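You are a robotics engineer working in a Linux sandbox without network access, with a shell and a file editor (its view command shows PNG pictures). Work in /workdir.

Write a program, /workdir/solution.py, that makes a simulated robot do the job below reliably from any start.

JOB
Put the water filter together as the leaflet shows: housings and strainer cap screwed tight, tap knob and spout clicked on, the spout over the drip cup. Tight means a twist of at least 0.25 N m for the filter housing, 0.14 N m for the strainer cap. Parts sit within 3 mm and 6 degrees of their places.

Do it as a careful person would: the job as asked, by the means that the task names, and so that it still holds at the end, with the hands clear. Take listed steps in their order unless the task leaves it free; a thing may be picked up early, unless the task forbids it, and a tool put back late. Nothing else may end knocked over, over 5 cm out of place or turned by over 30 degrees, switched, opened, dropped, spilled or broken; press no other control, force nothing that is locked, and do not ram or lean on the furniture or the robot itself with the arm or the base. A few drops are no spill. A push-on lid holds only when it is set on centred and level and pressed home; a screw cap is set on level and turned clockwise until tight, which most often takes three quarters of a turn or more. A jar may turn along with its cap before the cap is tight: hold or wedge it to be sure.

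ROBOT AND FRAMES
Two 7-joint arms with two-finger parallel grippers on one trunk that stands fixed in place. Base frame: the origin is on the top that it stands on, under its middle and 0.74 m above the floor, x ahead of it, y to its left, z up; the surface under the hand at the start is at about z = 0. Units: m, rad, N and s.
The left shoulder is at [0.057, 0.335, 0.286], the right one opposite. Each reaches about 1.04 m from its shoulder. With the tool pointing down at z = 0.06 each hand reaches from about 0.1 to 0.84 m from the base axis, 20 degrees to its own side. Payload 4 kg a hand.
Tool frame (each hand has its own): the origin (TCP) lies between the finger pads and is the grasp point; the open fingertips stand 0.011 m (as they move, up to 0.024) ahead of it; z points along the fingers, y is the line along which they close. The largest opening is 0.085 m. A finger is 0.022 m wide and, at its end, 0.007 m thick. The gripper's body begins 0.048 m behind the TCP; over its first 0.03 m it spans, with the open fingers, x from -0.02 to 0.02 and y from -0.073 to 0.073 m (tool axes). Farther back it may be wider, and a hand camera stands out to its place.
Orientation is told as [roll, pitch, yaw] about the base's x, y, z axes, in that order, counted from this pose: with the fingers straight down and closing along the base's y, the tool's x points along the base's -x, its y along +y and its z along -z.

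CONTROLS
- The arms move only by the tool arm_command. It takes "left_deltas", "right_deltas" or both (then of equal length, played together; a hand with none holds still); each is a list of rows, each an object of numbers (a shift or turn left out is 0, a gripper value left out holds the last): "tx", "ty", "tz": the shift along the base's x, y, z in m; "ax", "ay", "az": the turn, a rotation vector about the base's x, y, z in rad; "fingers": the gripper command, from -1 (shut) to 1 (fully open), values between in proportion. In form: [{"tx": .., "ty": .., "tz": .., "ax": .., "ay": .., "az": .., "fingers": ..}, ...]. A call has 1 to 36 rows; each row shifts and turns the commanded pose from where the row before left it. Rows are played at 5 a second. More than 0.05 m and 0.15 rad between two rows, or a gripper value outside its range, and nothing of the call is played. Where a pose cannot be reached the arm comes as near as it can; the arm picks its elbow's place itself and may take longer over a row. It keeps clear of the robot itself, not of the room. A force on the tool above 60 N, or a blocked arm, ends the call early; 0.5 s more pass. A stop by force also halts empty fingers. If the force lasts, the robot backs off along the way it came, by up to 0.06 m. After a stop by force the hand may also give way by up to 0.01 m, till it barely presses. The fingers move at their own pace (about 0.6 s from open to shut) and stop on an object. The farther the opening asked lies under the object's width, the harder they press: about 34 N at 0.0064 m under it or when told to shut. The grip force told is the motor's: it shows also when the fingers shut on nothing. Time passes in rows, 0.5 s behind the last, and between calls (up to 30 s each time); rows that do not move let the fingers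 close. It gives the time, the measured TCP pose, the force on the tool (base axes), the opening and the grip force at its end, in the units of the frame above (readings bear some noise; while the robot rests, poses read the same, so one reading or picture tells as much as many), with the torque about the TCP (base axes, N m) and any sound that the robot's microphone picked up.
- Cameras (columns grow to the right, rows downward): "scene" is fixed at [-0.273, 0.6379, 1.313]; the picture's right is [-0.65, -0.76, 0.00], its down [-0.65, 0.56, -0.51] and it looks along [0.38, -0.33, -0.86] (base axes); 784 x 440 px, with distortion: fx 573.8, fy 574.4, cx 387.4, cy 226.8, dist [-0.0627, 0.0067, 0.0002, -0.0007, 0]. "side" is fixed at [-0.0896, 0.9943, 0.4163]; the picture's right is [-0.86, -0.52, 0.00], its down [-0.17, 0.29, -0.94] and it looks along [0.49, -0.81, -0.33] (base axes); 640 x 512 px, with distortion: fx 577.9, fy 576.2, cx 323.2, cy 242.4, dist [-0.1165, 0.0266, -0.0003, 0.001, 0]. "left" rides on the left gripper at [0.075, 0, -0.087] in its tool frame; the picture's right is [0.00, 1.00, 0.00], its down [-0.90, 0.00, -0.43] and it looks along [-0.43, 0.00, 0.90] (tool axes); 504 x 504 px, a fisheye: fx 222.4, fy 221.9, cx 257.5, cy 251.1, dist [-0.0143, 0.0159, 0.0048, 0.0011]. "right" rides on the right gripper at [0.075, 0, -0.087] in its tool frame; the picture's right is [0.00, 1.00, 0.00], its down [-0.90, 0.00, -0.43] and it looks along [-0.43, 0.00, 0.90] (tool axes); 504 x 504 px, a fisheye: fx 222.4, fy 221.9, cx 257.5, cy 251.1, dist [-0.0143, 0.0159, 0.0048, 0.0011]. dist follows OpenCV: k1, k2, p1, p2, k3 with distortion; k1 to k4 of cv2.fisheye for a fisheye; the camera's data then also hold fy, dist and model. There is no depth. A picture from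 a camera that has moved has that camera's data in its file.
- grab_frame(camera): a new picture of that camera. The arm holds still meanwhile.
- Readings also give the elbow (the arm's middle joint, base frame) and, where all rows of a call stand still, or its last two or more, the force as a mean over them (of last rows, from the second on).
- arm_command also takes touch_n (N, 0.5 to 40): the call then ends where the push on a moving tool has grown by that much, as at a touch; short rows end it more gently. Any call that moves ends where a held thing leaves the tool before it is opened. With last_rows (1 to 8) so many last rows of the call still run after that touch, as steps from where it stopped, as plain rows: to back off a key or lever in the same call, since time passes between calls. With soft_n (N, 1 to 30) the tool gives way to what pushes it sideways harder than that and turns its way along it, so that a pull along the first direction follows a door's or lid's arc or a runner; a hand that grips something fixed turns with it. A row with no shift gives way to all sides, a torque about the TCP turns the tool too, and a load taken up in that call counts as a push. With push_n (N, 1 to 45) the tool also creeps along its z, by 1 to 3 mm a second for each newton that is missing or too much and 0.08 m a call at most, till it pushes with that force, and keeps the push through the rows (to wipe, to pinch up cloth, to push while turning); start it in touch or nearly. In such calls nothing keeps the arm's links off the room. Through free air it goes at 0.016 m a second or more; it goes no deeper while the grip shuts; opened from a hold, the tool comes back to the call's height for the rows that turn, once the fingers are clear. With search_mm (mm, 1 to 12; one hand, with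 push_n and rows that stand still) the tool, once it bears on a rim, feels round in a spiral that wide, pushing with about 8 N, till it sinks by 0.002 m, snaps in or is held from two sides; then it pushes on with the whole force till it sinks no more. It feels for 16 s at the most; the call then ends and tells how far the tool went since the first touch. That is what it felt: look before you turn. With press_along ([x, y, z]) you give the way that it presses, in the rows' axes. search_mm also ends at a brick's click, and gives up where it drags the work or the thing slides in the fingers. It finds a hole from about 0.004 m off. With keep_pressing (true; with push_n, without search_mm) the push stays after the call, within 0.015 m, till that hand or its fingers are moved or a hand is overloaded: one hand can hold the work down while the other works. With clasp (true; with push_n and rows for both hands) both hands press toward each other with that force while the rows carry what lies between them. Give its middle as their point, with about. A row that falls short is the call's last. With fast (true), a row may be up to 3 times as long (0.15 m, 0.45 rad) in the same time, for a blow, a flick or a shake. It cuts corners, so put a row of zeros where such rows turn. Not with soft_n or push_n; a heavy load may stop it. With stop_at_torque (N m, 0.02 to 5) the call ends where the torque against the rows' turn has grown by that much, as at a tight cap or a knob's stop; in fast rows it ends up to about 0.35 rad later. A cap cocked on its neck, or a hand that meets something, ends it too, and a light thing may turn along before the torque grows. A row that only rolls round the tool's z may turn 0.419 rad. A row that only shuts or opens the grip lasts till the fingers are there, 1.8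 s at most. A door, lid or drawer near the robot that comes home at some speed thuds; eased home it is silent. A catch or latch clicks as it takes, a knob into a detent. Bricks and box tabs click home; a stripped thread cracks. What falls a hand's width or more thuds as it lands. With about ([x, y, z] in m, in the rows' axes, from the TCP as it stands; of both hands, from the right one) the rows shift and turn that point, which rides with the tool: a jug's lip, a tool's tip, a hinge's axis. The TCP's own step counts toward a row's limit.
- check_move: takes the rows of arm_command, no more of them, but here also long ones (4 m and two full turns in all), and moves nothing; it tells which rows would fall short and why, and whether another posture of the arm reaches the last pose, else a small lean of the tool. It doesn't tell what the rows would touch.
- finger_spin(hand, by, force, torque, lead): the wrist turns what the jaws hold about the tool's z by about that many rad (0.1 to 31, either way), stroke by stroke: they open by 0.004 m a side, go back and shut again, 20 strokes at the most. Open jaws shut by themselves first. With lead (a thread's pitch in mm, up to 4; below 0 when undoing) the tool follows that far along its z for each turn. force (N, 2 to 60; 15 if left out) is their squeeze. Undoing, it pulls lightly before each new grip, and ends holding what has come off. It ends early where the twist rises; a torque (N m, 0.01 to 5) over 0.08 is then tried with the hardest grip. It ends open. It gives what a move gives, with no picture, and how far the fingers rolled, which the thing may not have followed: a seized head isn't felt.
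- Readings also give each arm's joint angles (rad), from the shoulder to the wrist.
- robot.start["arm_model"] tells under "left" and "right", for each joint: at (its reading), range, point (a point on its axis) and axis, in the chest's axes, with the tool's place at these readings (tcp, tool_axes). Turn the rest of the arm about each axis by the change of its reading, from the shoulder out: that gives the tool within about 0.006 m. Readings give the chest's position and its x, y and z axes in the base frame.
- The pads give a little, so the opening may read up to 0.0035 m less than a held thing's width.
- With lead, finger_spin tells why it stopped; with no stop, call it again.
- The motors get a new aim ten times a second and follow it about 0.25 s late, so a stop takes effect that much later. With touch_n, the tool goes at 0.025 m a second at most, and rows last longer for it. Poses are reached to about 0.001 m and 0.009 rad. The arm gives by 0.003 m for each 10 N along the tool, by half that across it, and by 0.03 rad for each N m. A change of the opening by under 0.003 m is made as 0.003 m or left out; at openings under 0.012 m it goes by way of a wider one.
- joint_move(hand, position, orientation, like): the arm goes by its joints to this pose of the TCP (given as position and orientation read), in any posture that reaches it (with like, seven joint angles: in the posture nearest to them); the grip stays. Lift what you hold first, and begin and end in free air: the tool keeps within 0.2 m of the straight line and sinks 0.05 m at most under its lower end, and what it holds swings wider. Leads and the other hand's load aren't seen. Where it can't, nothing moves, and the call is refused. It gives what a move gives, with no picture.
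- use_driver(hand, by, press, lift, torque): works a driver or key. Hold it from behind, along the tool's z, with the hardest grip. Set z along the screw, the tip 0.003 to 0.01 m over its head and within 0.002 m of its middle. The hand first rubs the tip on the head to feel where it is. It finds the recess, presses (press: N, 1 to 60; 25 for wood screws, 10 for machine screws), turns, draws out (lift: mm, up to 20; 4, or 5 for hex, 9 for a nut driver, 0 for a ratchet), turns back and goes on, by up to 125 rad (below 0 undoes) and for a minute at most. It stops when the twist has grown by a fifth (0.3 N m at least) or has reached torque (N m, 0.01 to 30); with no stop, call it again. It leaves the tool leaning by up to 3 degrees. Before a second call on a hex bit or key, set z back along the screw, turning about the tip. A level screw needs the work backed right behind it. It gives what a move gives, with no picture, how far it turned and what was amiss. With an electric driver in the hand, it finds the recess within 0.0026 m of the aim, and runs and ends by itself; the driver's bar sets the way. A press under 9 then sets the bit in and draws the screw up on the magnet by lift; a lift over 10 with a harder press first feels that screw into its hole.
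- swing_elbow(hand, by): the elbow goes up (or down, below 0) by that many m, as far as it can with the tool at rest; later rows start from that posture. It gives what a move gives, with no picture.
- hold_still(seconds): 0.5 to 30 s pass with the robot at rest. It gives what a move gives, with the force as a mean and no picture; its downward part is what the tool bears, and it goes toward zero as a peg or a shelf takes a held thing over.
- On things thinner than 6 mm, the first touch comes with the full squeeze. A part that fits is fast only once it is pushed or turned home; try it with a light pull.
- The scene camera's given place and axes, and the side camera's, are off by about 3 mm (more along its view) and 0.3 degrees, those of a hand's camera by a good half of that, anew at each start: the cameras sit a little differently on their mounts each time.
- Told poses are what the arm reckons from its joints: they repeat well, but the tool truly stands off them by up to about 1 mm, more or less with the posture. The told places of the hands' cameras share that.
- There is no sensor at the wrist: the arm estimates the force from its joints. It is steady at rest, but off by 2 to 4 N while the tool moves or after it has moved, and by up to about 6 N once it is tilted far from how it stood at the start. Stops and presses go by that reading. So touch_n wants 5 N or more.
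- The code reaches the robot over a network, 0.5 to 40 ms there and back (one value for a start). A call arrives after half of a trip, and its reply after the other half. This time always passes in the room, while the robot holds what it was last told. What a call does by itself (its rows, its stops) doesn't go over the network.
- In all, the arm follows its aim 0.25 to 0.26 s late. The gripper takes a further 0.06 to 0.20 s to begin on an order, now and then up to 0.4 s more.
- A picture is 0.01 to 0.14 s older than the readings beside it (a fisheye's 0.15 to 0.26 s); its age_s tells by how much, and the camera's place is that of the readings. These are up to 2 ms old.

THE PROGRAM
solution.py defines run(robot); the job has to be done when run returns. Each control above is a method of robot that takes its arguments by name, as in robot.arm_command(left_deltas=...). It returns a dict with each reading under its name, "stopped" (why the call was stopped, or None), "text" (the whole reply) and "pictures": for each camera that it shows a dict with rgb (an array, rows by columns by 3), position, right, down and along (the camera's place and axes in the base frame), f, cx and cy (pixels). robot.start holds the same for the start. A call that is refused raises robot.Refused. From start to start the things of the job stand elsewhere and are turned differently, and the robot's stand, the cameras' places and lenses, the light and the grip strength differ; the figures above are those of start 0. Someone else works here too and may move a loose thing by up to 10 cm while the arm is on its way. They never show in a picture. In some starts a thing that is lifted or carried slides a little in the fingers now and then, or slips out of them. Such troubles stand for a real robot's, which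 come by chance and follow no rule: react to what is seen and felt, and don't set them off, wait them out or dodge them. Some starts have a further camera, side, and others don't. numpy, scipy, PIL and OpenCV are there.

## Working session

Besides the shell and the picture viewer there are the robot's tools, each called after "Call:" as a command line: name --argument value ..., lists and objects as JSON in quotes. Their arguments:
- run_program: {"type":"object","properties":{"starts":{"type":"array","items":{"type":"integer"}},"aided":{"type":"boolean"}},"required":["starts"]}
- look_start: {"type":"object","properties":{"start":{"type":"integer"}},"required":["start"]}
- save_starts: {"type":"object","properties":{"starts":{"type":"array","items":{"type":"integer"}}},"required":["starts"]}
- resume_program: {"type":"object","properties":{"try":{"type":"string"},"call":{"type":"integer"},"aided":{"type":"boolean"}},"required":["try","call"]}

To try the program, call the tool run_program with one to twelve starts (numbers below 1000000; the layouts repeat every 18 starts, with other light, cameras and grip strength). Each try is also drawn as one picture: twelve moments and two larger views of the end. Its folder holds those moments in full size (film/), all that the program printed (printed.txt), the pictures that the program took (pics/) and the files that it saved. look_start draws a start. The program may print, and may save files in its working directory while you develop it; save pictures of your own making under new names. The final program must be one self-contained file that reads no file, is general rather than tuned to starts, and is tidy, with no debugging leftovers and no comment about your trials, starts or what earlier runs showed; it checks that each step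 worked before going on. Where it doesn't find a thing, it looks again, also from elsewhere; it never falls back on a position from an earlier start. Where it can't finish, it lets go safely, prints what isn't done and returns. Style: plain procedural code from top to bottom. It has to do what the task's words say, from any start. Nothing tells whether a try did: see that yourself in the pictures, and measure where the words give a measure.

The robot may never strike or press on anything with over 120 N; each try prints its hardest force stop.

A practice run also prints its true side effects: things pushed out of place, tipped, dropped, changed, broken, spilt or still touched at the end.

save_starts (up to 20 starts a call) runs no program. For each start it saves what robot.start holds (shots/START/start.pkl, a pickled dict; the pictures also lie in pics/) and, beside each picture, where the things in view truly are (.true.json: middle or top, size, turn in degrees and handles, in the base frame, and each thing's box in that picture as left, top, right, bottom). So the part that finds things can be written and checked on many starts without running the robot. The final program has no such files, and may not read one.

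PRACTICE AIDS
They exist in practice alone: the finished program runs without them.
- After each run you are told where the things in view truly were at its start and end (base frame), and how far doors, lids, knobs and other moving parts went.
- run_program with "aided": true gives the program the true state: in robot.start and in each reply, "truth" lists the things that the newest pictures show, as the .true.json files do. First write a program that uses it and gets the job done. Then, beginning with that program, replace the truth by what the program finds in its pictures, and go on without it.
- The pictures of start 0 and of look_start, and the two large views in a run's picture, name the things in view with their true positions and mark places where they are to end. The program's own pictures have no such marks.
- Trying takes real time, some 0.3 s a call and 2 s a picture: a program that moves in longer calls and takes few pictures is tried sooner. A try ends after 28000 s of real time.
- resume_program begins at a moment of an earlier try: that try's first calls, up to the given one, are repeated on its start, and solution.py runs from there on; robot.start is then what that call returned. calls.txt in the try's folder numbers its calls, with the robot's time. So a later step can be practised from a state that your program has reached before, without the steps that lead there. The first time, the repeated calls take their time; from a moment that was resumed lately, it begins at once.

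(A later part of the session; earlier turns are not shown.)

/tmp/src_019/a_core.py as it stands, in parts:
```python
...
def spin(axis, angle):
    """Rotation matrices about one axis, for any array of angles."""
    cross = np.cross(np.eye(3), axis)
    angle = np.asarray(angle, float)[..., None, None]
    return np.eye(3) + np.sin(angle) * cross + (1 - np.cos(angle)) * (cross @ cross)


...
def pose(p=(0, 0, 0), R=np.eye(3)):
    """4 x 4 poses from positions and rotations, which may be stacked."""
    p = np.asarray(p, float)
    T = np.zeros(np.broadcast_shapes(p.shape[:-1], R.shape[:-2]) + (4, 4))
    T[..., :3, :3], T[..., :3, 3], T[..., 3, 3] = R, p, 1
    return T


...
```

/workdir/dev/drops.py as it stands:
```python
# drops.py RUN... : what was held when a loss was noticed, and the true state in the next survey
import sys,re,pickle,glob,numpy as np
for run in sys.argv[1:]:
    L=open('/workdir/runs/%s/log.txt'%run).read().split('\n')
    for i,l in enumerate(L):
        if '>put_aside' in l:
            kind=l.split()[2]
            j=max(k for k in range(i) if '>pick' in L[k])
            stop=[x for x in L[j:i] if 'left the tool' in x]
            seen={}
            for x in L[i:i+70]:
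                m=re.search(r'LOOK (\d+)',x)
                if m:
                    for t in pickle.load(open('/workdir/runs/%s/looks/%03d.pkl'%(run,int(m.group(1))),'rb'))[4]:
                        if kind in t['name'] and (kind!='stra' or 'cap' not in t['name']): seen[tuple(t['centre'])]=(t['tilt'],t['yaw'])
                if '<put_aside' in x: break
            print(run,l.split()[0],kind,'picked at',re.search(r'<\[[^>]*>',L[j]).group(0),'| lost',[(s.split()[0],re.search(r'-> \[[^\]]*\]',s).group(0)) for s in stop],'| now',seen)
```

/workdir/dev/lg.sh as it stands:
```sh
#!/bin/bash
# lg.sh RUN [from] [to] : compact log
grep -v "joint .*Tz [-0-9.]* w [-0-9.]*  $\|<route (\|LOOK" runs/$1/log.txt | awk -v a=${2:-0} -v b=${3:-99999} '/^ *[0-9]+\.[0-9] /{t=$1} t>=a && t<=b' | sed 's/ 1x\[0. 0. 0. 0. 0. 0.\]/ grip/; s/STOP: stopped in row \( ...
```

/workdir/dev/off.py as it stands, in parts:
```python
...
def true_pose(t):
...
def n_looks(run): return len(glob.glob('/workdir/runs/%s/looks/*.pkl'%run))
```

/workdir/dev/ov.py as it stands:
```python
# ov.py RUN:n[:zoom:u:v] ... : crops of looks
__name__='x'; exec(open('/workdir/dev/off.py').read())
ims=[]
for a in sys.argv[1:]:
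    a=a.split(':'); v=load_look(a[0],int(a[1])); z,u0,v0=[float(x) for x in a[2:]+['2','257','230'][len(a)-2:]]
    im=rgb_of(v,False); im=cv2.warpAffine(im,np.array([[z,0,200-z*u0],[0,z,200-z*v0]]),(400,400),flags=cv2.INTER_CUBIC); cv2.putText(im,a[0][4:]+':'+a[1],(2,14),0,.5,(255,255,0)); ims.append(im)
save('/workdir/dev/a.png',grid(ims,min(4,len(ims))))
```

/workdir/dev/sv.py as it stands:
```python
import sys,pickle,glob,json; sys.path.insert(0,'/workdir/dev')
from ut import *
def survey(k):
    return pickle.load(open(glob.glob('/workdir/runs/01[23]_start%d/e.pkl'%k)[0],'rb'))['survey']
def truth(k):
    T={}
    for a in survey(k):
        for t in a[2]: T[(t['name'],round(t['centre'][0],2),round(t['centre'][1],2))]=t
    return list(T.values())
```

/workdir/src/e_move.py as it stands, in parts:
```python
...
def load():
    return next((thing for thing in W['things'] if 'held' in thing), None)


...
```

View /workdir/dev/a.png

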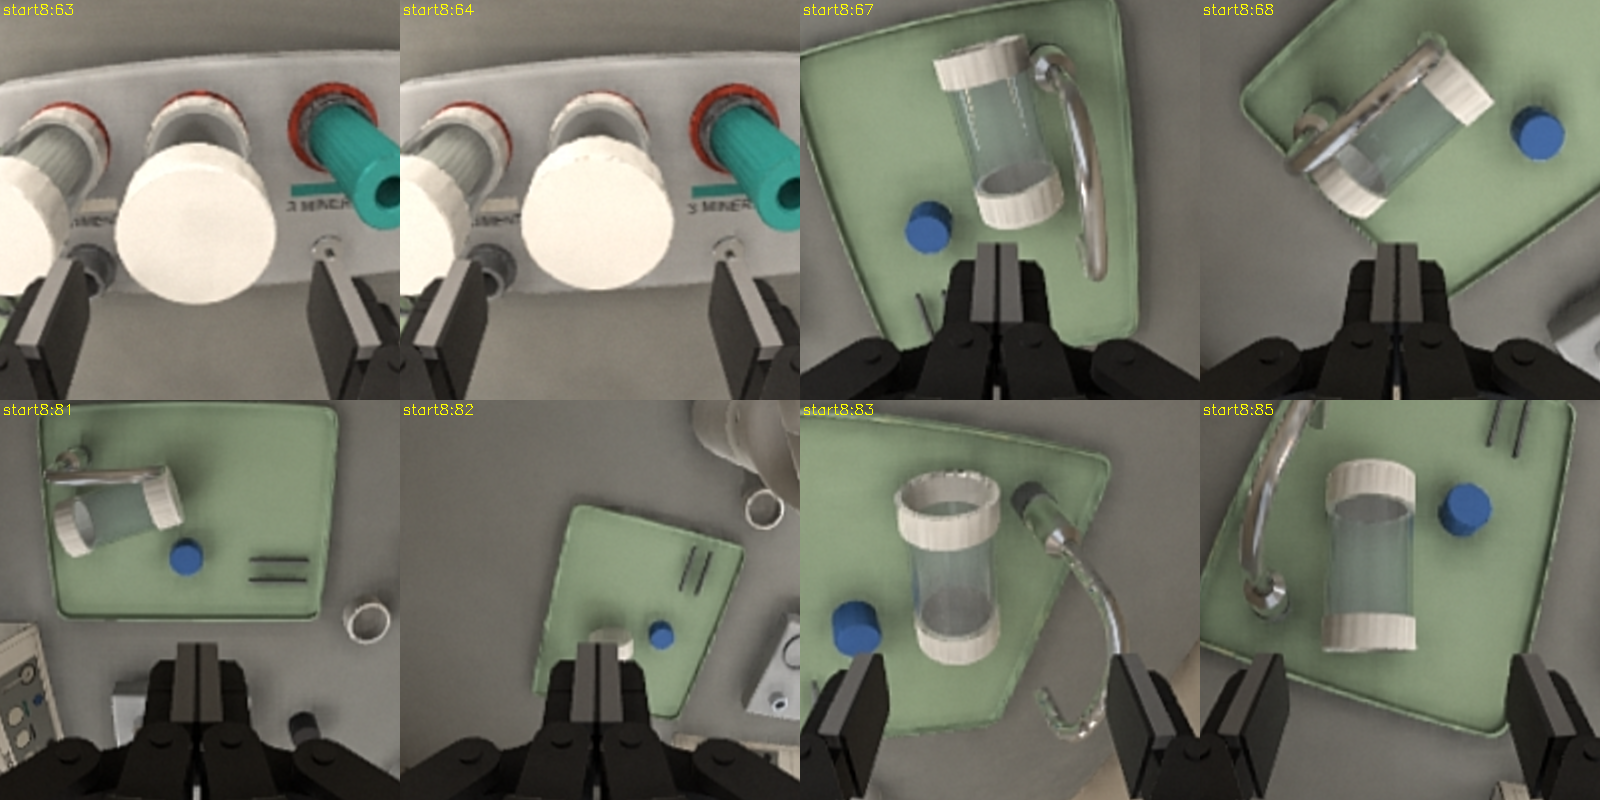

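```bash
cd /workdir; python dev/drops.py 021_start{0,1,2,3,4,8,9,12} 2>&1 | cut -c1-220; W=170 dev/lg.sh 021_start2 780 1000 | grep -v "^ [a-z]*@\|sits" | head -70; grep table runs/021_start2/log.txt | head -1
```

```text
021_start0 1030.4 hous picked at <[156.8 521.4  34.7] 39deg> | lost [] | now {(0.36, 0.106, 0.094): (0, -76.0), (0.181, -0.065, 0.203): (179, -12.0), (0.346, 0.185, 0.094): (0, -30.0), (0.181, -0.064, 0.08): (179, -12.0)
021_start0 1093.3 hous picked at <[180.  -65.  102.2] 0deg> | lost [] | now {(0.36, 0.106, 0.094): (0, -76.0), (0.181, -0.067, 0.204): (179, -12.0), (0.346, 0.185, 0.094): (0, -30.0), (0.18, -0.066, 0.082): (179, -12.0)}
021_start0 1146.5 hous picked at <[180.  -65.  102.2] 0deg> | lost [] | now {(0.36, 0.106, 0.094): (0, -76.0), (0.18, -0.067, 0.204): (179, -12.0), (0.346, 0.185, 0.094): (0, -30.0), (0.181, -0.066, 0.082): (179, -12.0)}
021_start0 1198.4 hous picked at <[180.  -65.  102.2] 0deg> | lost [] | now {(0.36, 0.106, 0.094): (0, -76.0), (0.18, -0.066, 0.204): (179, -12.0), (0.346, 0.185, 0.094): (0, -30.0), (0.18, -0.067, 0.083): (179, -12.0)}
021_start1 519.0 carb picked at <[ 289.3 -383.4  103.8] 10deg> | lost [] | now {(0.12, 0.073, 0.195): (6, -174.0), (0.12, 0.072, 0.072): (3, -174.0)}
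021_start2 454.9 mine picked at <[316.6 350.5  99.8] 10deg> | lost [('454.9', '-> [400.1 259.4 437.9]')] | now {(0.504, 0.223, 0.024): (99, 89.0)}
021_start9 561.6 carb picked at <[ 177.5 -252.1   93.8] 10deg> | lost [] | now {(0.574, 0.157, 0.193): (1, 145.0), (0.577, 0.155, 0.072): (1, 145.0), (0.65, 0.128, 0.017): (90, 70.0)}
021_start12 537.6 hous picked at <[ 182.3 -241.4   33.6] 44deg> | lost [('537.6', '-> [ 244.2 -242.   223.8]')] | now {(0.562, 0.169, 0.027): (90, 74.0), (0.166, -0.057, 0.027): (90, 143.0), (0.137, -0.311, 0.027): (90, 
021_start12 1075.6 hous picked at <[ 151.3 -363.9   36.5] 55deg> | lost [('1075.6', '-> [ 156.8 -362.4  154.9]')] | now {(0.376, -0.02, 0.094): (0, 169.0), (0.376, -0.1, 0.094): (0, -100.0), (0.155, -0.342, 0.027): (90, 
 783.7 #416 r 20x[ 0.2 0.1 0. -0. -0. 160. ] -> [377. -20.2 149.9] F [-2. -2.6 -0.1] Tz -0.02 w 65.3 
 784.9 #417 r grip -> [376.4 -20.5 150.4] F [-4. -4.2 1. ] Tz -0.03 w 54.1 
 790.2 #418 r 20x[ 0. 0. -1.3 0. 0. -160. ] {'stop_at_torque': 0.45} -> [373.8 -18.4 149.1] F [-6.5 -1.4 2.7] Tz 0.05 w 54.1 
 791.5 #419 r grip -> [373.8 -18.4 149.1] F [-0.5 -2.8 0.2] Tz 0.03 w 65.3 
 796.0 #420 r 20x[ -0.1 -0.2 -0. -0. -0. 160. ] -> [376.8 -20.2 147.8] F [-2.6 -2.5 0.6] Tz 0.09 w 65.3 
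 797.1 #421 r grip -> [376.1 -20.3 148.1] F [-4.8 -5.5 1.2] Tz 0.08 w 53.5 
 801.6 #422 r 20x[ 0. 0. -1.3 0. 0. -160. ] {'stop_at_torque': 0.45} -> [374. -18.2 146.7] F [-7.6 -2.4 4.2] Tz 0.09 w 53.5 
 803.0 #423 r grip -> [374. -18.2 146.8] F [-0.2 -2.7 0.6] Tz 0.07 w 65.7 
 807.5 #424 r 20x[ -0. 0.2 0. -0. -0. 160. ] -> [377.2 -19.8 146.4] F [-1.4 -0.5 -0.4] Tz 0.04 w 65.7 
 808.4 #425 r grip -> [376.4 -20.5 146.5] F [-2.3 -1.3 -0.4] Tz 0.07 w 53.5 
 812.4 #426 r 20x[ 0. 0. -1. 0. 0. -160.] {'stop_at_torque': 0.45} -> [375.6 -19.3 145.3] F [-0.1 -2.3 1.3] Tz -0.09 w 53.1 STOP18 torque
 813.4 #427 r grip -> [373.9 -19. 145.3] F [-3.3 -1.9 0.5] Tz 0.04 w 65.7 
 817.3 #428 r 17x[ 0.7 -0.4 3.9 -0.3 -0.2 129.6] -> [373.9 -19.1 148.8] F [-0.3 -4. -0.2] Tz 0.01 w 65.7 
 818.4 #429 r grip -> [375. -18.5 149.2] F [ 1.4 -2.8 0.6] Tz 0.02 w 54.1 
 819.5 #430 r 20x[ 0. 0. 0. 0. 0. -160.] {'stop_at_torque': 0.45} -> [374.9 -17.2 148.9] F [-1.1 -3. 0.6] Tz -0.33 w 53.5 STOP3 torque
 820.4 #431 r grip -> [374.7 -17.2 148.8] F [-2. -2.1 0.7] Tz 0.05 w 64.7 
 821.7 #432 r 4x[-0.1 0. 20. 0. 0. 0. ] {'touch_n': 12} -> [374.6 -17. 169.1] F [-1.8 -0.6 0. ] Tz -0.04 w 64.7 
 822.5 #433 r 1x[-0.1 -0.1 29.7 -0. 0.1 -0. ] -> [374.3 -17.5 199.3] F [-1.1 -0.8 0.6] Tz 0.02 w 64.7 
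 823.2 #434 r 1x[ 0.2 0.4 -0.5 -0.1 0.1 -0. ] -> [374.4 -16.3 198.8] F [-2. -0.3 0.8] Tz 0.06 w 64.7 
 823.2 <screw True turns 3 
 824.2 <follow_base True base@[ 344. -138. 29.] err [1.6 1.9 0.3] tilt 0.0/0 yaw -89.5/-90.0 m0.82 
 824.2 <finish None 
 824.2 <advance True 
 824.2 >advance 7
 824.2 <plan_move (1.997,left,<[189.7 -73.8 40.1] 37deg>,0.054,None) 
 824.2 >pick hous left <[189.7 -73.8 40.1] 37deg> 0.054
 824.2 >calibrate_hand left
 824.2 <calibrate_hand None True [ 0.2 0.1 -1.3] [ 0.1 -0.9 -0.5] 
 839.8 #440 l grip -> [ 189.9 -103.3 169.1] F [-1.8 0.1 -1.4] Tz -0.04 w 65.3 
 840.8 <follow_parts None hous@[198. -26. 28.] err [-0.9 0.6 0.8] tilt 89.4/90 m0.67 
 845.0 #443 l 18x[ 0.2 -1.2 -89.6 0.2 0. 0.3] {'touch_n': 7} -> [ 190.2 -104.9 79.1] F [-0.3 0.1 -2.2] Tz 0.18 w 65.3 
 846.0 <follow_parts None hous@[198. -27. 27.] err [-0.6 -0.1 0.3] tilt 89.8/90 m0.63 
 846.8 #446 l 1x[-0.2 0.2 0.2 -0.2 0. -0.3] -> [ 190.2 -105. 79.4] F [-0.2 0.1 -2.2] Tz 0.18 w 65.3 
 849.5 #447 l 11x[ -0.6 29.9 -40. -0.3 0.1 -0.3] {'touch_n': 7} -> [188.8 -75.3 40. ] F [-0.4 -0.6 -2.7] Tz 0.13 w 65.3 
 850.7 #448 l grip -> [188.8 -75.5 39.8] F [-0.3 -1. -2.7] Tz 0.10 w 53.1 
 852.4 #449 l 6x[ 0. 0.2 25.2 0.1 -0. 0. ] {'touch_n': 12} -> [188.5 -75.5 64.9] F [-2.4 -0.1 -2.3] Tz -0.18 w 53.1 
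 854.3 #450 l 7x[ 0.3 0.2 125. -0.2 -0.1 -0.1] -> [189.3 -75.6 191. ] F [-0.1 1.1 -3.8] Tz 0.02 w 53.1 
 854.3 <pick True 
 854.3 >put hous left <[377.2 -97.7 103.3] 0deg> <[-40. 34. 103.] 0deg>
 868.4 <follow_load None hous@[377. -97. 201.] err [ 0.1 0. -0.5] tilt 0.1/0 m0.69 
 868.4 <follow_base True base@[ 341. -139. 29.] err [-0.7 0.9 -0.1] tilt 0.0/0 yaw -90.0/-90.0 m0.80 
 869.3 #455 l 1x[-2. -2.1 1.2 0.1 -0.1 -0.5] -> [ 362.6 -102.2 253.2] F [-1.1 0.4 -3.3] Tz -0.09 w 53.1 
 872.9 #456 l 15x[ -0. 0.2 -71.8 0.1 -0.1 0.1] {'touch_n': 7} -> [ 362.5 -102.3 181.4] F [-1.6 -0.5 -2.6] Tz -0.01 w 53.1 
 873.9 <follow_load None hous@[375. -99. 130.] err [ 0.3 0.1 -0.9] tilt 0.9/1 m0.55 
 873.9 <follow_base True base@[ 341. -139. 29.] err [-0.6 0.8 0.3] tilt 0.1/0 yaw -89.8/-90.0 m0.80 
 874.7 #459 l 1x[-0.9 0. 1.1 -0.3 -0.9 0.2] -> [ 361.8 -102.5 182.3] F [-2.4 0.6 -3.8] Tz -0.11 w 53.1 
 874.7 >set_down left <[ 361.6 -102.2 154.2] 56deg> 0.004 True
 876.4 #460 l 6x[ -0.2 0.3 -22.1 0.1 0.1 -0.4] {'touch_n': 7} -> [ 362. -101.7 159.9] F [-1.6 0.9 -1.2] Tz -0.12 w 53.1 
 877.9 #461 l 5x[-0.4 -0.5 -9.7 0. 0.1 0.2] {'touch_n': 6} -> [ 363. -101.8 152.9] F [ 2.1 -0.8 -3.3] Tz 0.05 w 52.8 STOP5 touch
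 877.9 <set_down True 
 879.0 #462 l grip -> [ 361.4 -102.3 153.9] F [-1.2 0.5 -2.7] Tz -0.11 w 64.4 
 880.5 #463 l 5x[-16.3 -3. 11.2 0. 0. 0. ] {'touch_n': 12} -> [ 344.8 -104.9 165.1] F [-1.4 1.1 -3.2] Tz -0.01 w 64.4 
 881.2 #464 l 1x[-24.2 -4.8 16.8 0. 0. 0. ] -> [ 320.3 -109.7 182. ] F [-1.7 0.4 -2.8] Tz 0.06 w 64.4 
 882.0 #465 l 1x[ 0.3 -0. -0.1 0.1 0. 0.1] -> [ 320.7 -109.6 181.7] F [-1.7 0.4 -2.8] Tz 0.07 w 64.4 
 882.0 <put True 
 882.0 <advance True [cpu 1.8]
 882.0 >advance 7
 882.0 >finish hous 7
 882.0 >screw hous
 882.0 >calibrate_hand left
 882.0 <calibrate_hand None True [ 0.2 0.1 -1.3] [ 0.1 -0.9 -0.5] 
 889.4 #468 l grip -> [375. -98.6 200.1] F [-1.5 0. -0.2] Tz -0.06 w 64.4 
 890.4 <follow_base True base@[ 341. -140. 29.] err [-0.8 0.4 0.4] tilt 0.0/0 yaw -90.0/-90.0 m0.76 
 891.2 #471 l 1x[ 0.1 -0.9 -0.5 -0.2 0.1 -0.1] -> [375. -99.7 198.7] F [-1.3 -0.2 0.1] Tz -0.03 w 64.4 
 893.5 #472 l 9x[ 0.1 0.2 -40.2 -0.2 0.1 -0.1] {'touch_n': 7} -> [ 375.4 -100.3 158.2] F [ 0. 0.6 -0.1] Tz 0.03 w 64.4 
 894.2 #473 l 1x[-0.3 0.8 0.3 0.3 0.1 -0.1] -> [374.7 -99.2 159. ] F [-1.2 0.1 -0.4] Tz 0.02 w 64.4 
 895.1 #474 l grip -> [374.8 -99.3 159. ] F [-1.1 0. -0.3] Tz 0.04 w 54.1 
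 899.6 #475 l 20x[ 0. 0. -1.3 0. 0. -160. ] {'stop_at_torque': 0.45} -> [377. -99. 157.5] F [3.1 0.5 2.2] Tz 0.12 w 54.1 
 900.6 #476 l grip -> [374.8 -99.6 156.4] F [0.6 0.4 0.9] Tz 0.08 w 65.3 
 905.1 #477 l 20x[ 0.8 0.1 -0. 0. -0. 160. ] -> [374.4 -99.7 157. ] F [ 1.1 1.8 -0.4] Tz -0.15 w 65.3 
 table [ -95. -815.  720.  480.] [cpu 32.3]
```

```bash
cd /workdir; W=170 dev/lg.sh 021_start0 880 1400 | grep -v "^ [a-z]*@\|sits\|^ *[0-9.]* #\|calibrate" | head -90
```

```text
 925.3 <screw True turns 3 
 926.3 <follow_base True base@[334. 62. 26.] err [ 0. 1.3 -2.7] tilt 0.3/0 yaw -79.3/-79.0 m0.85 
 926.3 <finish None 
 926.3 <advance True 
 926.3 >advance 8
 926.3 <plan_move (3.107,left,<[159.5 520.7 39.2] 27deg>,0.054,<[180. -65. 27.] 90deg>) [cpu 5.7]
 926.3 >pick hous left <[159.5 520.7 39.2] 27deg> 0.054
 945.4 <follow_parts None hous@[138. 477. 26.] err [-0.4 -0.4 -1.4] tilt 88.5/90 m0.50 
 946.2 <pick False 
 946.2 <advance True [cpu 5.8]
 946.2 >advance 8
 946.2 <plan_move (2.01,left,<[156.6 521.8 36.5] 38deg>,0.054,None) 
 946.2 >pick hous left <[156.6 521.8 36.5] 38deg> 0.054
 959.5 <follow_parts None hous@[138. 475. 25.] err [-0.5 -2.1 -2.1] tilt 88.2/90 m0.56 
 960.4 <pick False 
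 960.4 <advance True [cpu 1.1]
 960.4 >advance 8
 960.4 <plan_move (2.916,left,<[155.8 516.2 37.7] 22deg>,0.054,<[180. -65. 27.] 90deg>) [cpu 5.6]
 960.4 >pick hous left <[155.8 516.2 37.7] 22deg> 0.054
 977.6 <follow_parts None hous@[138. 476. 25.] err [-0.3 -1. -2.4] tilt 87.5/90 m0.50 
 978.4 <pick False 
 978.4 <advance True [cpu 5.7]
 978.4 >advance 8
 978.4 <plan_move (2.036,left,<[156.8 521.4 34.7] 39deg>,0.054,None) [cpu 1.1]
 978.4 >pick hous left <[156.8 521.4 34.7] 39deg> 0.054
 991.1 <follow_parts None hous@[138. 477. 25.] err [ 0.3 -0.1 -1.8] tilt 86.7/90 m0.56 
 996.8 <follow_parts None hous@[138. 477. 25.] err [-0.1 0.2 -1.8] tilt 86.2/90 m0.55 
1004.5 <pick True 
1004.5 >put hous left <[374.8 29. 100.1] 0deg> <[ 40. 34. 103.] 0deg>
1014.6 <follow_load None hous@[376. 29. 202.] err [ 3.3 1.3 -0.3] tilt 2.4/176 m0.53 
1014.6 <follow_base True base@[335. 61. 29.] err [ 1.1 -0.1 0.3] tilt 0.0/0 yaw -79.0/-79.0 m0.83 
1020.9 <follow_load None hous@[374. 27. 203.] err [2.1 1.2 0.3] tilt 0.6/179 m0.53 
1020.9 <follow_base True base@[335. 61. 29.] err [ 1. -0.1 0.2] tilt 0.0/0 yaw -79.0/-79.0 m0.83 
1026.1 <follow_load None hous@[374. 28. 203.] err [ 1.5 1.1 -0.1] tilt 0.4/179 m0.55 
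1026.1 <follow_base True base@[335. 61. 29.] err [ 0.7 -0.2 0.2] tilt 0.0/0 yaw -79.0/-79.0 m0.83 
1030.4 <put False 
1030.4 >put_aside hous left
1030.4 >put hous left <[180. -65. 53.] 0deg>
1039.5 <follow_load None hous@[180. -66. 203.] err [-0.8 -1.3 0.3] tilt 0.0/179 m0.16 
1046.8 <follow_load None hous@[180. -65. 80.] err [-0.7 -0.9 0.4] tilt 0.1/179 m0.50 
1047.6 >set_down left <[188.7 -64. 102.7] 53deg> 0.004 False
1051.3 <set_down True 
1055.1 <put True 
1055.1 <put_aside None 
1055.1 <advance True [cpu 2.1]
1055.1 >advance 8
1055.1 <plan_move (0.007819,left,<[180. -65. 102.2] 0deg>,0.054,None) [cpu 1.5]
1055.1 >pick hous left <[180. -65. 102.2] 0deg> 0.054
1065.6 <follow_parts None hous@[181.4 -64.8 53. ] tilt 0 m0.61 
1074.1 <pick True 
1074.1 >put hous left <[375.7 28. 103.2] 0deg> <[ 40. 34. 103.] 0deg>
1078.2 <follow_load None hous@[376. 28. 203.] err [-0.3 1.3 -0.3] tilt 1.2/180 m0.47 
1078.2 <follow_base True base@[334. 61. 29.] err [ 0.4 -0.1 -0.1] tilt 0.0/0 yaw -79.2/-79.0 m0.66 
1083.5 <follow_load None hous@[374. 29. 202.] err [-0.5 0.6 -0.9] tilt 0.4/178 m0.48 
1083.5 <follow_base True base@[335. 61. 29.] err [ 0.9 -0.2 -0.1] tilt 0.0/0 yaw -79.3/-79.0 m0.62 
1088.9 <follow_load None hous@[376. 28. 203.] err [-1.2 1.4 -0.5] tilt 0.2/179 m0.46 
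1088.9 <follow_base True base@[335. 61. 29.] err [ 0.7 -0. -0.1] tilt 0.0/0 yaw -79.3/-79.0 m0.64 
1093.3 <put False 
1093.3 >put_aside hous left
1093.3 >put hous left <[180. -65. 53.] 0deg>
1097.9 <follow_load None hous@[181. -66. 203.] err [-0.2 1.4 -1.1] tilt 0.1/179 m0.16 
1105.3 <follow_load None hous@[179. -65. 81.] err [-0.6 0.9 -1.3] tilt 0.2/179 m0.20 
1106.8 >set_down left <[180.4 -65.9 104. ] 1deg> 0.004 False
1110.1 <set_down True 
1114.3 <put True 
1114.3 <put_aside None 
1114.3 <advance True [cpu 2.6]
1114.3 >advance 8
1114.3 <plan_move (0.007574,left,<[180. -65. 102.2] 0deg>,0.054,None) [cpu 1.6]
1114.3 >pick hous left <[180. -65. 102.2] 0deg> 0.054
1118.6 <follow_parts None hous@[180. -65. 53.] err [-0.1 -0.2 -0. ] tilt 0.0/180 m0.61 
1127.3 <pick True 
1127.3 >put hous left <[375.6 28. 103. ] 0deg> <[ 40. 34. 103.] 0deg>
1131.3 <follow_load None hous@[375. 29. 203.] err [-0.6 0.8 0.3] tilt 1.1/180 m0.47 
1131.3 <follow_base True base@[334. 61. 29.] err [ 0.5 -0.4 -0.1] tilt 0.0/0 yaw -79.1/-79.0 m0.68 
1136.7 <follow_load None hous@[375. 28. 202.] err [-0.2 1.4 -1.1] tilt 0.1/179 m0.48 
1136.7 <follow_base True base@[335. 61. 29.] err [ 1. -0.1 -0. ] tilt 0.0/0 yaw -79.3/-79.0 m0.64 
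1142.1 <follow_load None hous@[375. 28. 202.] err [-1.4 1.1 -0.9] tilt 0.1/179 m0.50 
1142.1 <follow_base True base@[335. 61. 29.] err [ 0.5 -0.3 0. ] tilt 0.0/0 yaw -79.3/-79.0 m0.66 
1146.5 <put False 
1146.5 >put_aside hous left
1146.5 >put hous left <[180. -65. 53.] 0deg>
1150.5 <follow_load None hous@[180. -65. 202.] err [-0.3 1.7 -1.6] tilt 0.1/179 m0.16 
1157.9 <follow_load None hous@[180. -65. 81.] err [-0.7 0.9 -1.3] tilt 0.2/179 m0.20 
1158.8 >set_down left <[181.1 -67.5 103.1] 2deg> 0.004 False
1162.4 <set_down True 
1166.4 <put True 
1166.4 <put_aside None 
1166.4 <advance True [cpu 2.6]
1166.4 >advance 8
```

```bash
cd /workdir; W=170 dev/lg.sh 021_start9 540 760 | grep -v "^ [a-z]*@\|sits\|calibrate" | head -70; cat /tmp/t2.txt /tmp/t20.txt
```

```text
 540.7 #283 l 5x[ 0. -0.1 -16.8 -0. -0.1 -0.2] {'touch_n': 7} -> [ 302.7 -201.1 159.1] F [ 0.3 -0.1 1.5] Tz 0.02 w 32.7 STOP3 touch
 557.3 #284 l 6x[0. 0. 0. 0. 0. 0.] {'push_n': 9, 'press_along': [0, 0, -1], 'search_mm': 5} -> [ 303.2 -206.2 140.9] F [-1.2 -1.2 2.1] Tz 0.07 w 32.7 STOP6 it sank and b
 558.7 #285 l 5x[ 0. 0. -8.5 0. 0. 0. ] {'touch_n': 6} -> [ 303.2 -206.4 140.9] F [-1. -1.4 1.7] Tz 0.06 w 32.7 STOP4 touch
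 558.7 <set_down False 
 560.4 #286 l 6x[ 0. 0. 30. 0. 0. 0.] {'touch_n': 15} -> [ 303.2 -206.9 170.4] F [-0.4 0. -1.8] Tz -0.12 w 32.7 
 561.6 #287 l 3x[-0.6 6.1 80.6 0.9 -0. -0.1] -> [ 302.8 -199.6 250.5] F [ 0.8 -0.5 -1.2] Tz -0.01 w 32.7 
 561.6 <put False 
 561.6 >put_aside carb left
 561.6 >put carb left <[580. 155. 47.5] 0deg>
 565.4 <follow_load None carb@[578. 156. 197.] err [ 3.5 -0.9 3.6] tilt 2.4/1 m0.75 
 566.2 #291 l 1x[ 0.3 -0.5 0.7 -0.7 -2.3 0.1] -> [575. 156.2 250.9] F [-0.7 -0.6 -1.6] Tz -0.03 w 32.7 
 571.7 #292 l 25x[ -0.5 0.4 -121.7 -0.1 -0.2 0.1] {'touch_n': 7} -> [574.2 156.2 128.4] F [0.7 0.5 1.3] Tz 0.24 w 32.7 
 572.7 <follow_load None carb@[580. 155. 75.] err [ 2.9 -0.4 3.2] tilt 0.2/1 m0.79 
 573.5 #295 l 1x[ 0.2 0.6 0.3 -0.2 0.2 0.2] -> [574.6 157.3 128.6] F [0.7 0.1 0.7] Tz 0.21 w 32.7 
 573.5 >set_down left <[574.6 156.7 101.2] 4deg> 0.004 False
 575.2 #296 l 6x[ 0. -0.6 -21.4 -0.1 0.2 -0.3] {'touch_n': 7} -> [575.3 156.5 106.7] F [ 0.1 1.1 -0.7] Tz 0.15 w 32.7 
 576.7 #297 l 5x[-0.7 0.2 -9.5 0.1 -0.3 0.1] {'touch_n': 6} -> [574.8 157. 104.8] F [-0.5 1.1 0.1] Tz 0.13 w 32.7 STOP5 touch
 578.1 #298 l 4x[-0.2 -0.3 -7.6 0. -0.2 0.1] {'touch_n': 6} -> [575.4 156.3 104.5] F [ 0.4 0.9 -0.6] Tz 0.04 w 32.7 STOP4 touch
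 578.1 <set_down False 
 580.0 #299 l 7x[ 0. 0. 30. 0. 0. 0.] {'touch_n': 15} -> [575.2 156.5 134.9] F [ 0. 0.4 -1.7] Tz -0.10 w 32.7 
 581.5 #300 l 4x[ -0.6 0.2 116.3 0.1 0. 0.1] -> [574.3 156.3 252.4] F [-0.4 0.2 0. ] Tz 0.00 w 24.4 STOP4 the held thing left the tool; the commanded pose is now the meas
 581.5 <put False 
 581.5 >let_go left
 582.2 #301 l grip -> [574.3 156.3 252.3] F [-0.6 0.2 0. ] Tz -0.03 w 24.4 
 582.2 <let_go None 
 605.6 >survey (view,view,view)
 606.8 #311 l grip -> [574.4 156.6 200.3] F [-1.3 -0.9 1.5] Tz 0.08 w 0.0 
 642.4 #330 r grip -> [ 316.1 -328.5 650.6] F [-1. 1.9 0.1] Tz -0.15 w 0.0 
 677.4 >check_seats (view,view,view,view,view,view)
 677.4 <check_seats None 
 677.4 <find_parts (carb) carb@[650. 129. 16.] err [-0.2 0.6 -0.6] tilt 89.9/90 m0.64 [cpu 1.2]
 677.4 <survey None 
 table [ -95. -815. 715. 480.] [cpu 3.5]
 677.4 <put_aside None [cpu 3.7]
 677.4 <advance True [cpu 5.5]
 677.4 >advance 4
 677.4 <plan_move (2.266,right,<[607.6 144.1 31.2] 35deg>,0.034,None) 
 677.4 >pick carb right <[607.6 144.1 31.2] 35deg> 0.034
 692.0 #354 r grip -> [581.1 153.7 169.6] F [-0.7 0.7 0.5] Tz -0.03 w 44.9 
 693.0 <follow_parts None carb@[649. 128. 16.] err [-1.3 -0.2 -0.7] tilt 89.9/90 m0.67 
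 697.6 #357 r 20x[ -1.4 -0.1 -97.6 -0. -0. -0.2] {'touch_n': 7} -> [579.1 154. 71.5] F [-1.1 1.9 0.5] Tz -0.04 w 44.9 
 698.7 <follow_parts None carb@[649. 128. 17.] err [-0.9 -0.4 -0.4] tilt 89.7/90 m0.53 
 699.5 #360 r 1x[ 1. -1.3 0.4 -0.1 -0.2 0.1] -> [579.8 152.8 72.2] F [-1.7 1.3 0.3] Tz -0.02 w 44.9 
 702.2 #361 r 11x[ 27.1 -9.6 -41. -0.1 -0.2 0.1] {'touch_n': 7} -> [606.8 143. 31.3] F [-3.1 0.7 0.9] Tz 0.01 w 44.9 
 703.1 #362 r grip -> [606.9 142.9 31.4] F [-2.6 0.8 1. ] Tz -0.03 w 32.7 
 704.7 #363 r 5x[-0.1 0.1 24.9 0. 0. 0. ] {'touch_n': 12} -> [607.1 142.5 56.4] F [-0.8 2.3 -1.1] Tz -0.23 w 32.7 
 706.6 #364 r 7x[ -0.3 0.5 125.6 0.1 -0.1 0. ] -> [606.9 143.2 182. ] F [-2.6 1.8 -1.5] Tz 0.08 w 32.7 
 706.6 <pick True 
 706.6 >put carb right <[ 303. -207.6 83.8] 0deg> <[-40. 34. 83.5] 0deg>
 716.2 <follow_load None carb@[ 301. -209. 197.] err [-0.5 -0.7 -0.3] tilt 0.4/179 m0.79 
 716.2 <follow_base True base@[ 337. -167. 29.] err [-0.3 -0.3 -0.1] tilt 0.0/0 yaw 90.7/91.0 m0.81 
 717.0 #369 r 1x[ 1.4 1. 0.4 0.1 -0.3 0.2] -> [ 297.3 -194.4 242.7] F [-3.7 1.2 -2.1] Tz 0.53 w 32.7 
 721.3 #370 r 18x[ -0.9 0.4 -85.4 0.2 0.2 -0.4] {'touch_n': 7} -> [ 296.9 -193.6 157.8] F [-1.9 1.2 -1.4] Tz 0.28 w 32.7 
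 722.3 <follow_load None carb@[ 302. -205. 112.] err [-1.5 1.7 -1.2] tilt 1.4/179 m0.23 
 722.3 <follow_base True base@[ 337. -167. 29.] err [-0.4 -0.3 -0.3] tilt 0.2/0 yaw 90.7/91.0 m0.72 
 723.2 #373 r 1x[-0.2 -1.4 -0.9 -1.1 -0.8 0. ] -> [ 296.8 -194.7 157.4] F [-2.3 2.7 -2. ] Tz 0.15 w 32.7 
 723.2 >set_down right <[ 296.7 -195.2 129.3] 56deg> 0.004 True
 724.7 #374 r 6x[ -0.1 -0.5 -22.1 -0. 0.1 0. ] {'touch_n': 7} -> [ 297. -195.8 146.7] F [-2. 2.2 -0.5] Tz 0.18 w 32.7 STOP5 touch
 725.7 #375 r 3x[ -0.3 0.6 -11.4 0.1 0.1 0.1] {'touch_n': 7} -> [ 296.6 -195.1 146.3] F [-1.5 2.1 -2.1] Tz 0.18 w 32.7 STOP2 touch
 729.1 #376 r 6x[0. 0. 0. 0. 0. 0.] {'push_n': 9, 'press_along': [0, 0, -1], 'search_mm': 5} -> [ 296.1 -195.4 128.9] F [-1.8 2.6 0.7] Tz 0.17 w 32.7 STOP6 it sank and be
 730.2 #377 r 2x[ 0. 0. -3.6 0. 0. 0. ] {'touch_n': 6} -> [ 296. -195.3 128.9] F [-1.8 2.5 0.6] Tz 0.19 w 32.7 STOP2 touch
 730.2 <set_down True 
 731.1 #378 r grip -> [ 296. -195.3 128.9] F [-1.8 2.4 0.1] Tz 0.21 w 44.9 
 732.7 #379 r 5x[-8.4 14.2 11.2 0. 0. 0. ] {'touch_n': 12} -> [ 287.2 -180.2 139.6] F [-1.1 1. -1.7] Tz 0.16 w 44.9 
 733.4 #380 r 1x[-12.3 20.5 17.4 -0.1 -0. -0.1] -> [ 274.8 -160.2 158. ] F [-2.3 0. -0.8] Tz 0.21 w 44.9 
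 734.1 #381 r 1x[ 0.1 0.5 5.5 -0.1 -0.1 -0.1] -> [ 275. -160.5 162.9] F [-1.3 1.2 -2.2] Tz -0.10 w 44.9 
 734.1 <put True 
 734.1 <advance True [cpu 1.1]
 734.1 >advance 4
 734.1 >finish carb 4
#0 34s missing [] trays 2cat: /tmp/t20.txt: No such file or directory
```

```bash
cd /workdir; grep "LOOK" runs/021_start0/log.txt | awk '$1>940 && $1<1420' | awk '{printf "%s:%s ", $1,$4}'; W=170 dev/lg.sh 021_start0 1200 1400 | grep -v "^ [a-z]*@\|sits\|^ *[0-9.]* #\|calibrate\|follow_base" | head -40;  python dev/ov.py 021_start0:{78,79,80,81,82,83,88,89}:2:257:250
```

```text
945.4:67 959.5:68 977.6:69 991.1:70 996.8:71 1014.6:72 1020.9:73 1026.1:74 1039.5:75 1046.8:76 1065.6:77 1078.2:78 1083.5:79 1088.9:80 1097.9:81 1105.3:82 1118.6:83 1131.3:84 1136.7:85 1142.1:86 1150.5:87 1157.9:88 1170.6:89 1183.3:90 1188.6:91 1194.1:92 1202.4:93 1209.7:94 1222.2:95 1234.3:96 1255.2:97 1262.6:98 1291.6:99 1296.6:100 1316.7:101 1324.0:102 1338.2:103 1343.8:104 1359.6:105 1365.1:106 1381.3:107 1202.4 <follow_load None hous@[180. -65. 202.] err [ 0.2 1.5 -1.6] tilt 0.3/179 m0.16 
1209.7 <follow_load None hous@[179. -65. 81.] err [-0.8 1.6 -1.7] tilt 0.2/179 m0.45 
1210.5 >set_down left <[180.8 -66.6 102.7] 2deg> 0.004 False
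1214.2 <set_down True 
1218.1 <put True 
1218.1 <put_aside None 
1218.1 <advance True [cpu 2.4]
1218.1 >advance 8
1218.1 <plan_move (0.007695,left,<[180. -65. 102.2] 0deg>,0.054,None) [cpu 1.5]
1218.1 >pick hous left <[180. -65. 102.2] 0deg> 0.054
1222.2 <follow_parts None hous@[180. -66. 53.] err [ 0.2 0.5 -0. ] tilt 0.0/180 m0.62 
1223.0 <pick False 
1223.0 <advance True [cpu 1.6]
1223.0 >advance 8
1223.0 <plan_move (4.15,left,<[187.7 -65.5 98.2] 55deg>,0.054,<[180. -65. 27.] 90deg>) [cpu 5.7]
1223.0 >pick hous left <[187.7 -65.5 98.2] 55deg> 0.054
1234.3 <follow_parts None hous@[179. -66. 53.] err [-0.9 -0.3 -0. ] tilt 0.0/180 m0.45 
1244.1 <pick True 
1244.1 >put hous left <[180. -65. 27.] 90deg>
1255.2 <follow_load None hous@[180. -65. 176.] err [-0.2 -0.3 -0.9] tilt 89.9/90 m0.19 
1262.6 <follow_load None hous@[180. -65. 54.] err [ 1. -0.5 -1.1] tilt 90.0/90 m0.47 
1263.4 >set_down left <[224.8 -66.4 36. ] 36deg> 0.004 False
1267.0 <set_down True 
1271.7 <put True 
1271.7 <advance True [cpu 6.2]
1271.7 >advance 8
1271.7 <plan_move (2.166,left,<[140. -65. 42.2] 0deg>,0.054,<[180. -65. 27.] 90deg>) [cpu 5.6]
1271.7 >pick hous left <[140. -65. 42.2] 0deg> 0.054
1291.6 <follow_parts None hous@[180. -60. 26.] err [-0.1 0. -0.7] tilt 89.5/90 m0.72 
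1296.6 <follow_parts None hous@[180. -60. 26.] err [-0.3 -0.2 -1.4] tilt 89.5/90 m0.68 
1305.4 <pick True 
1305.4 >put hous left <[180. -65. 27.] 90deg>
1316.7 <follow_load None hous@[180. -66. 178.] err [ 1.1 0.2 -0.1] tilt 89.8/89 m0.08 
1324.0 <follow_load None hous@[180. -65. 54.] err [ 0. -0.6 -0.4] tilt 89.9/89 m0.08 
1324.8 >set_down left <[220.4 -65. 41.4] 0deg> 0.004 False
1328.5 <set_down True 
1332.9 <put True 
1332.9 <advance True [cpu 6.2]
1332.9 >advance 8
1332.9 <plan_move (1.466,left,<[230.3 -66.3 34.4] 36deg>,0.054,None) 
```

View /workdir/dev/a.png

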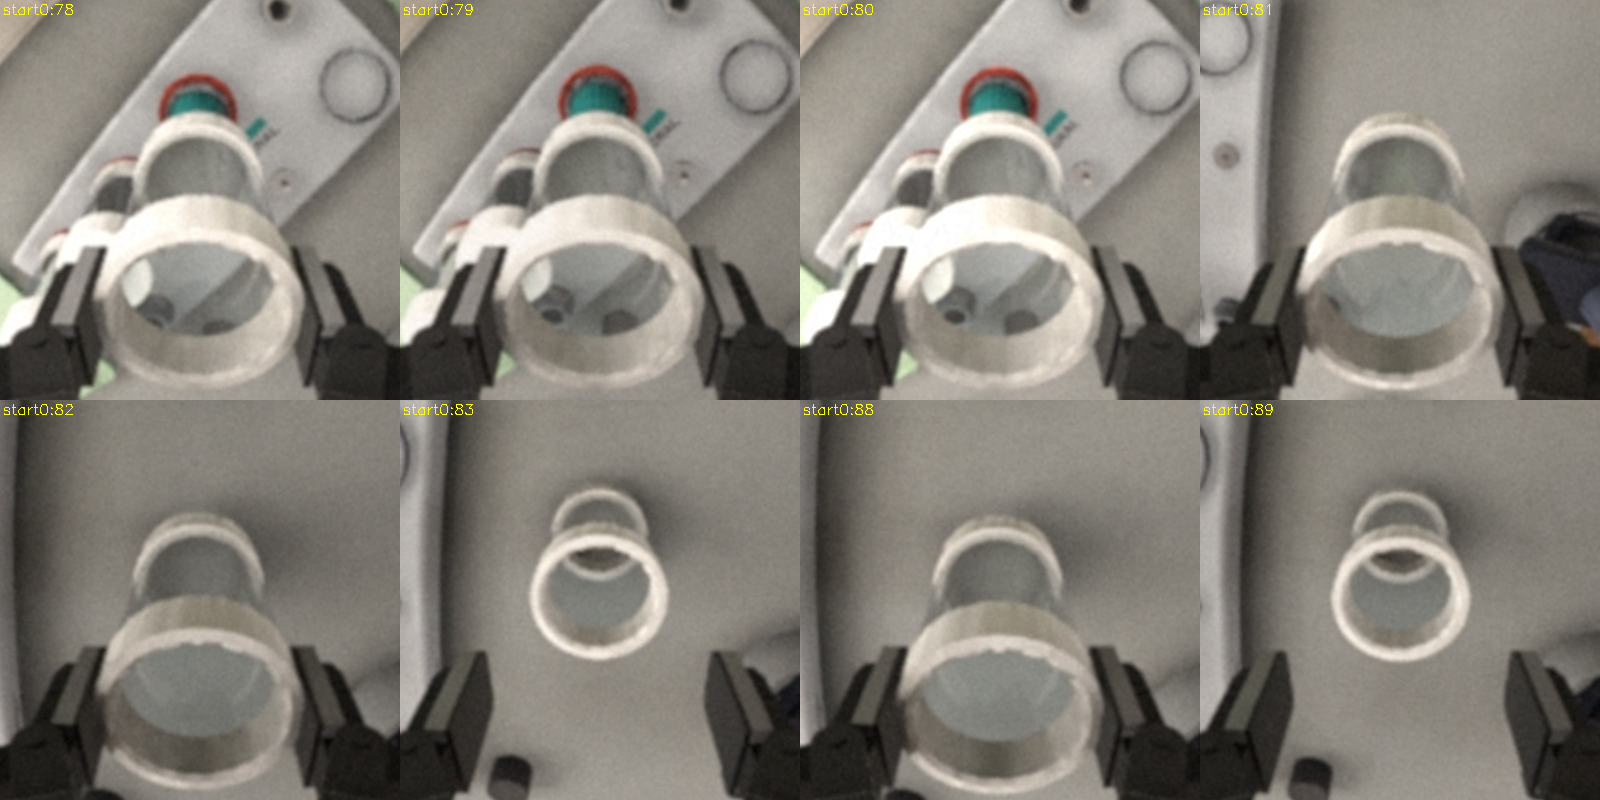

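```bash
cd /workdir; cat > dev/t34.py <<'EOF'
# housing flip evidence on all close looks
__name__='x'; exec(open('/workdir/dev/off.py').read())
import re
np.set_printoptions(precision=2,suppress=True,linewidth=200)
D=[]
for run in sorted(r.split('/')[-1] for r in glob.glob('/workdir/runs/0[12][19]_start*')):
    if not n_looks(run): continue
    L=open('/workdir/runs/%s/log.txt'%run).read(); first=[t for n in range(12) for t in pickle.load(open('/workdir/runs/%s/looks/%03d.pkl'%(run,n),'rb'))[4] if t['name']=='filter housing']
    for m in re.finditer(r'LOOK (\d+) .\n.*<follow_parts None hous@\[(.*?)\]',L):
        n=int(m.group(1)); tr=pickle.load(open('/workdir/runs/%s/looks/%03d.pkl'%(run,n),'rb'))[4]; p=np.array(m.group(2).split(),float)/1000
        t=[u for u in tr if u['name']=='filter housing' and np.linalg.norm(p-u['centre'])<.01]
        if not t: continue
        t=t[0]
        if t['tilt']<10: T=pose(t['centre'])
        elif t['tilt']>170: T=pose(t['centre'],spin(X,np.pi))
        elif any(u['centre']==t['centre'] and u['yaw']==t['yaw'] for u in first): T=true_pose(t)['pose']
        else: continue
        D.append((run,n,T))
pickle.dump(D,open('/tmp/housings.pkl','wb')); print(len(D))
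EOF
python dev/t34.py; python dev/ov.py 021_start0:{67,68,69,70,71,72,77,95}:2.5:257:250; cat /tmp/t2.txt
```

```text
72
#0 34s missing [] trays 2
#1 33s missing [] trays 2
```

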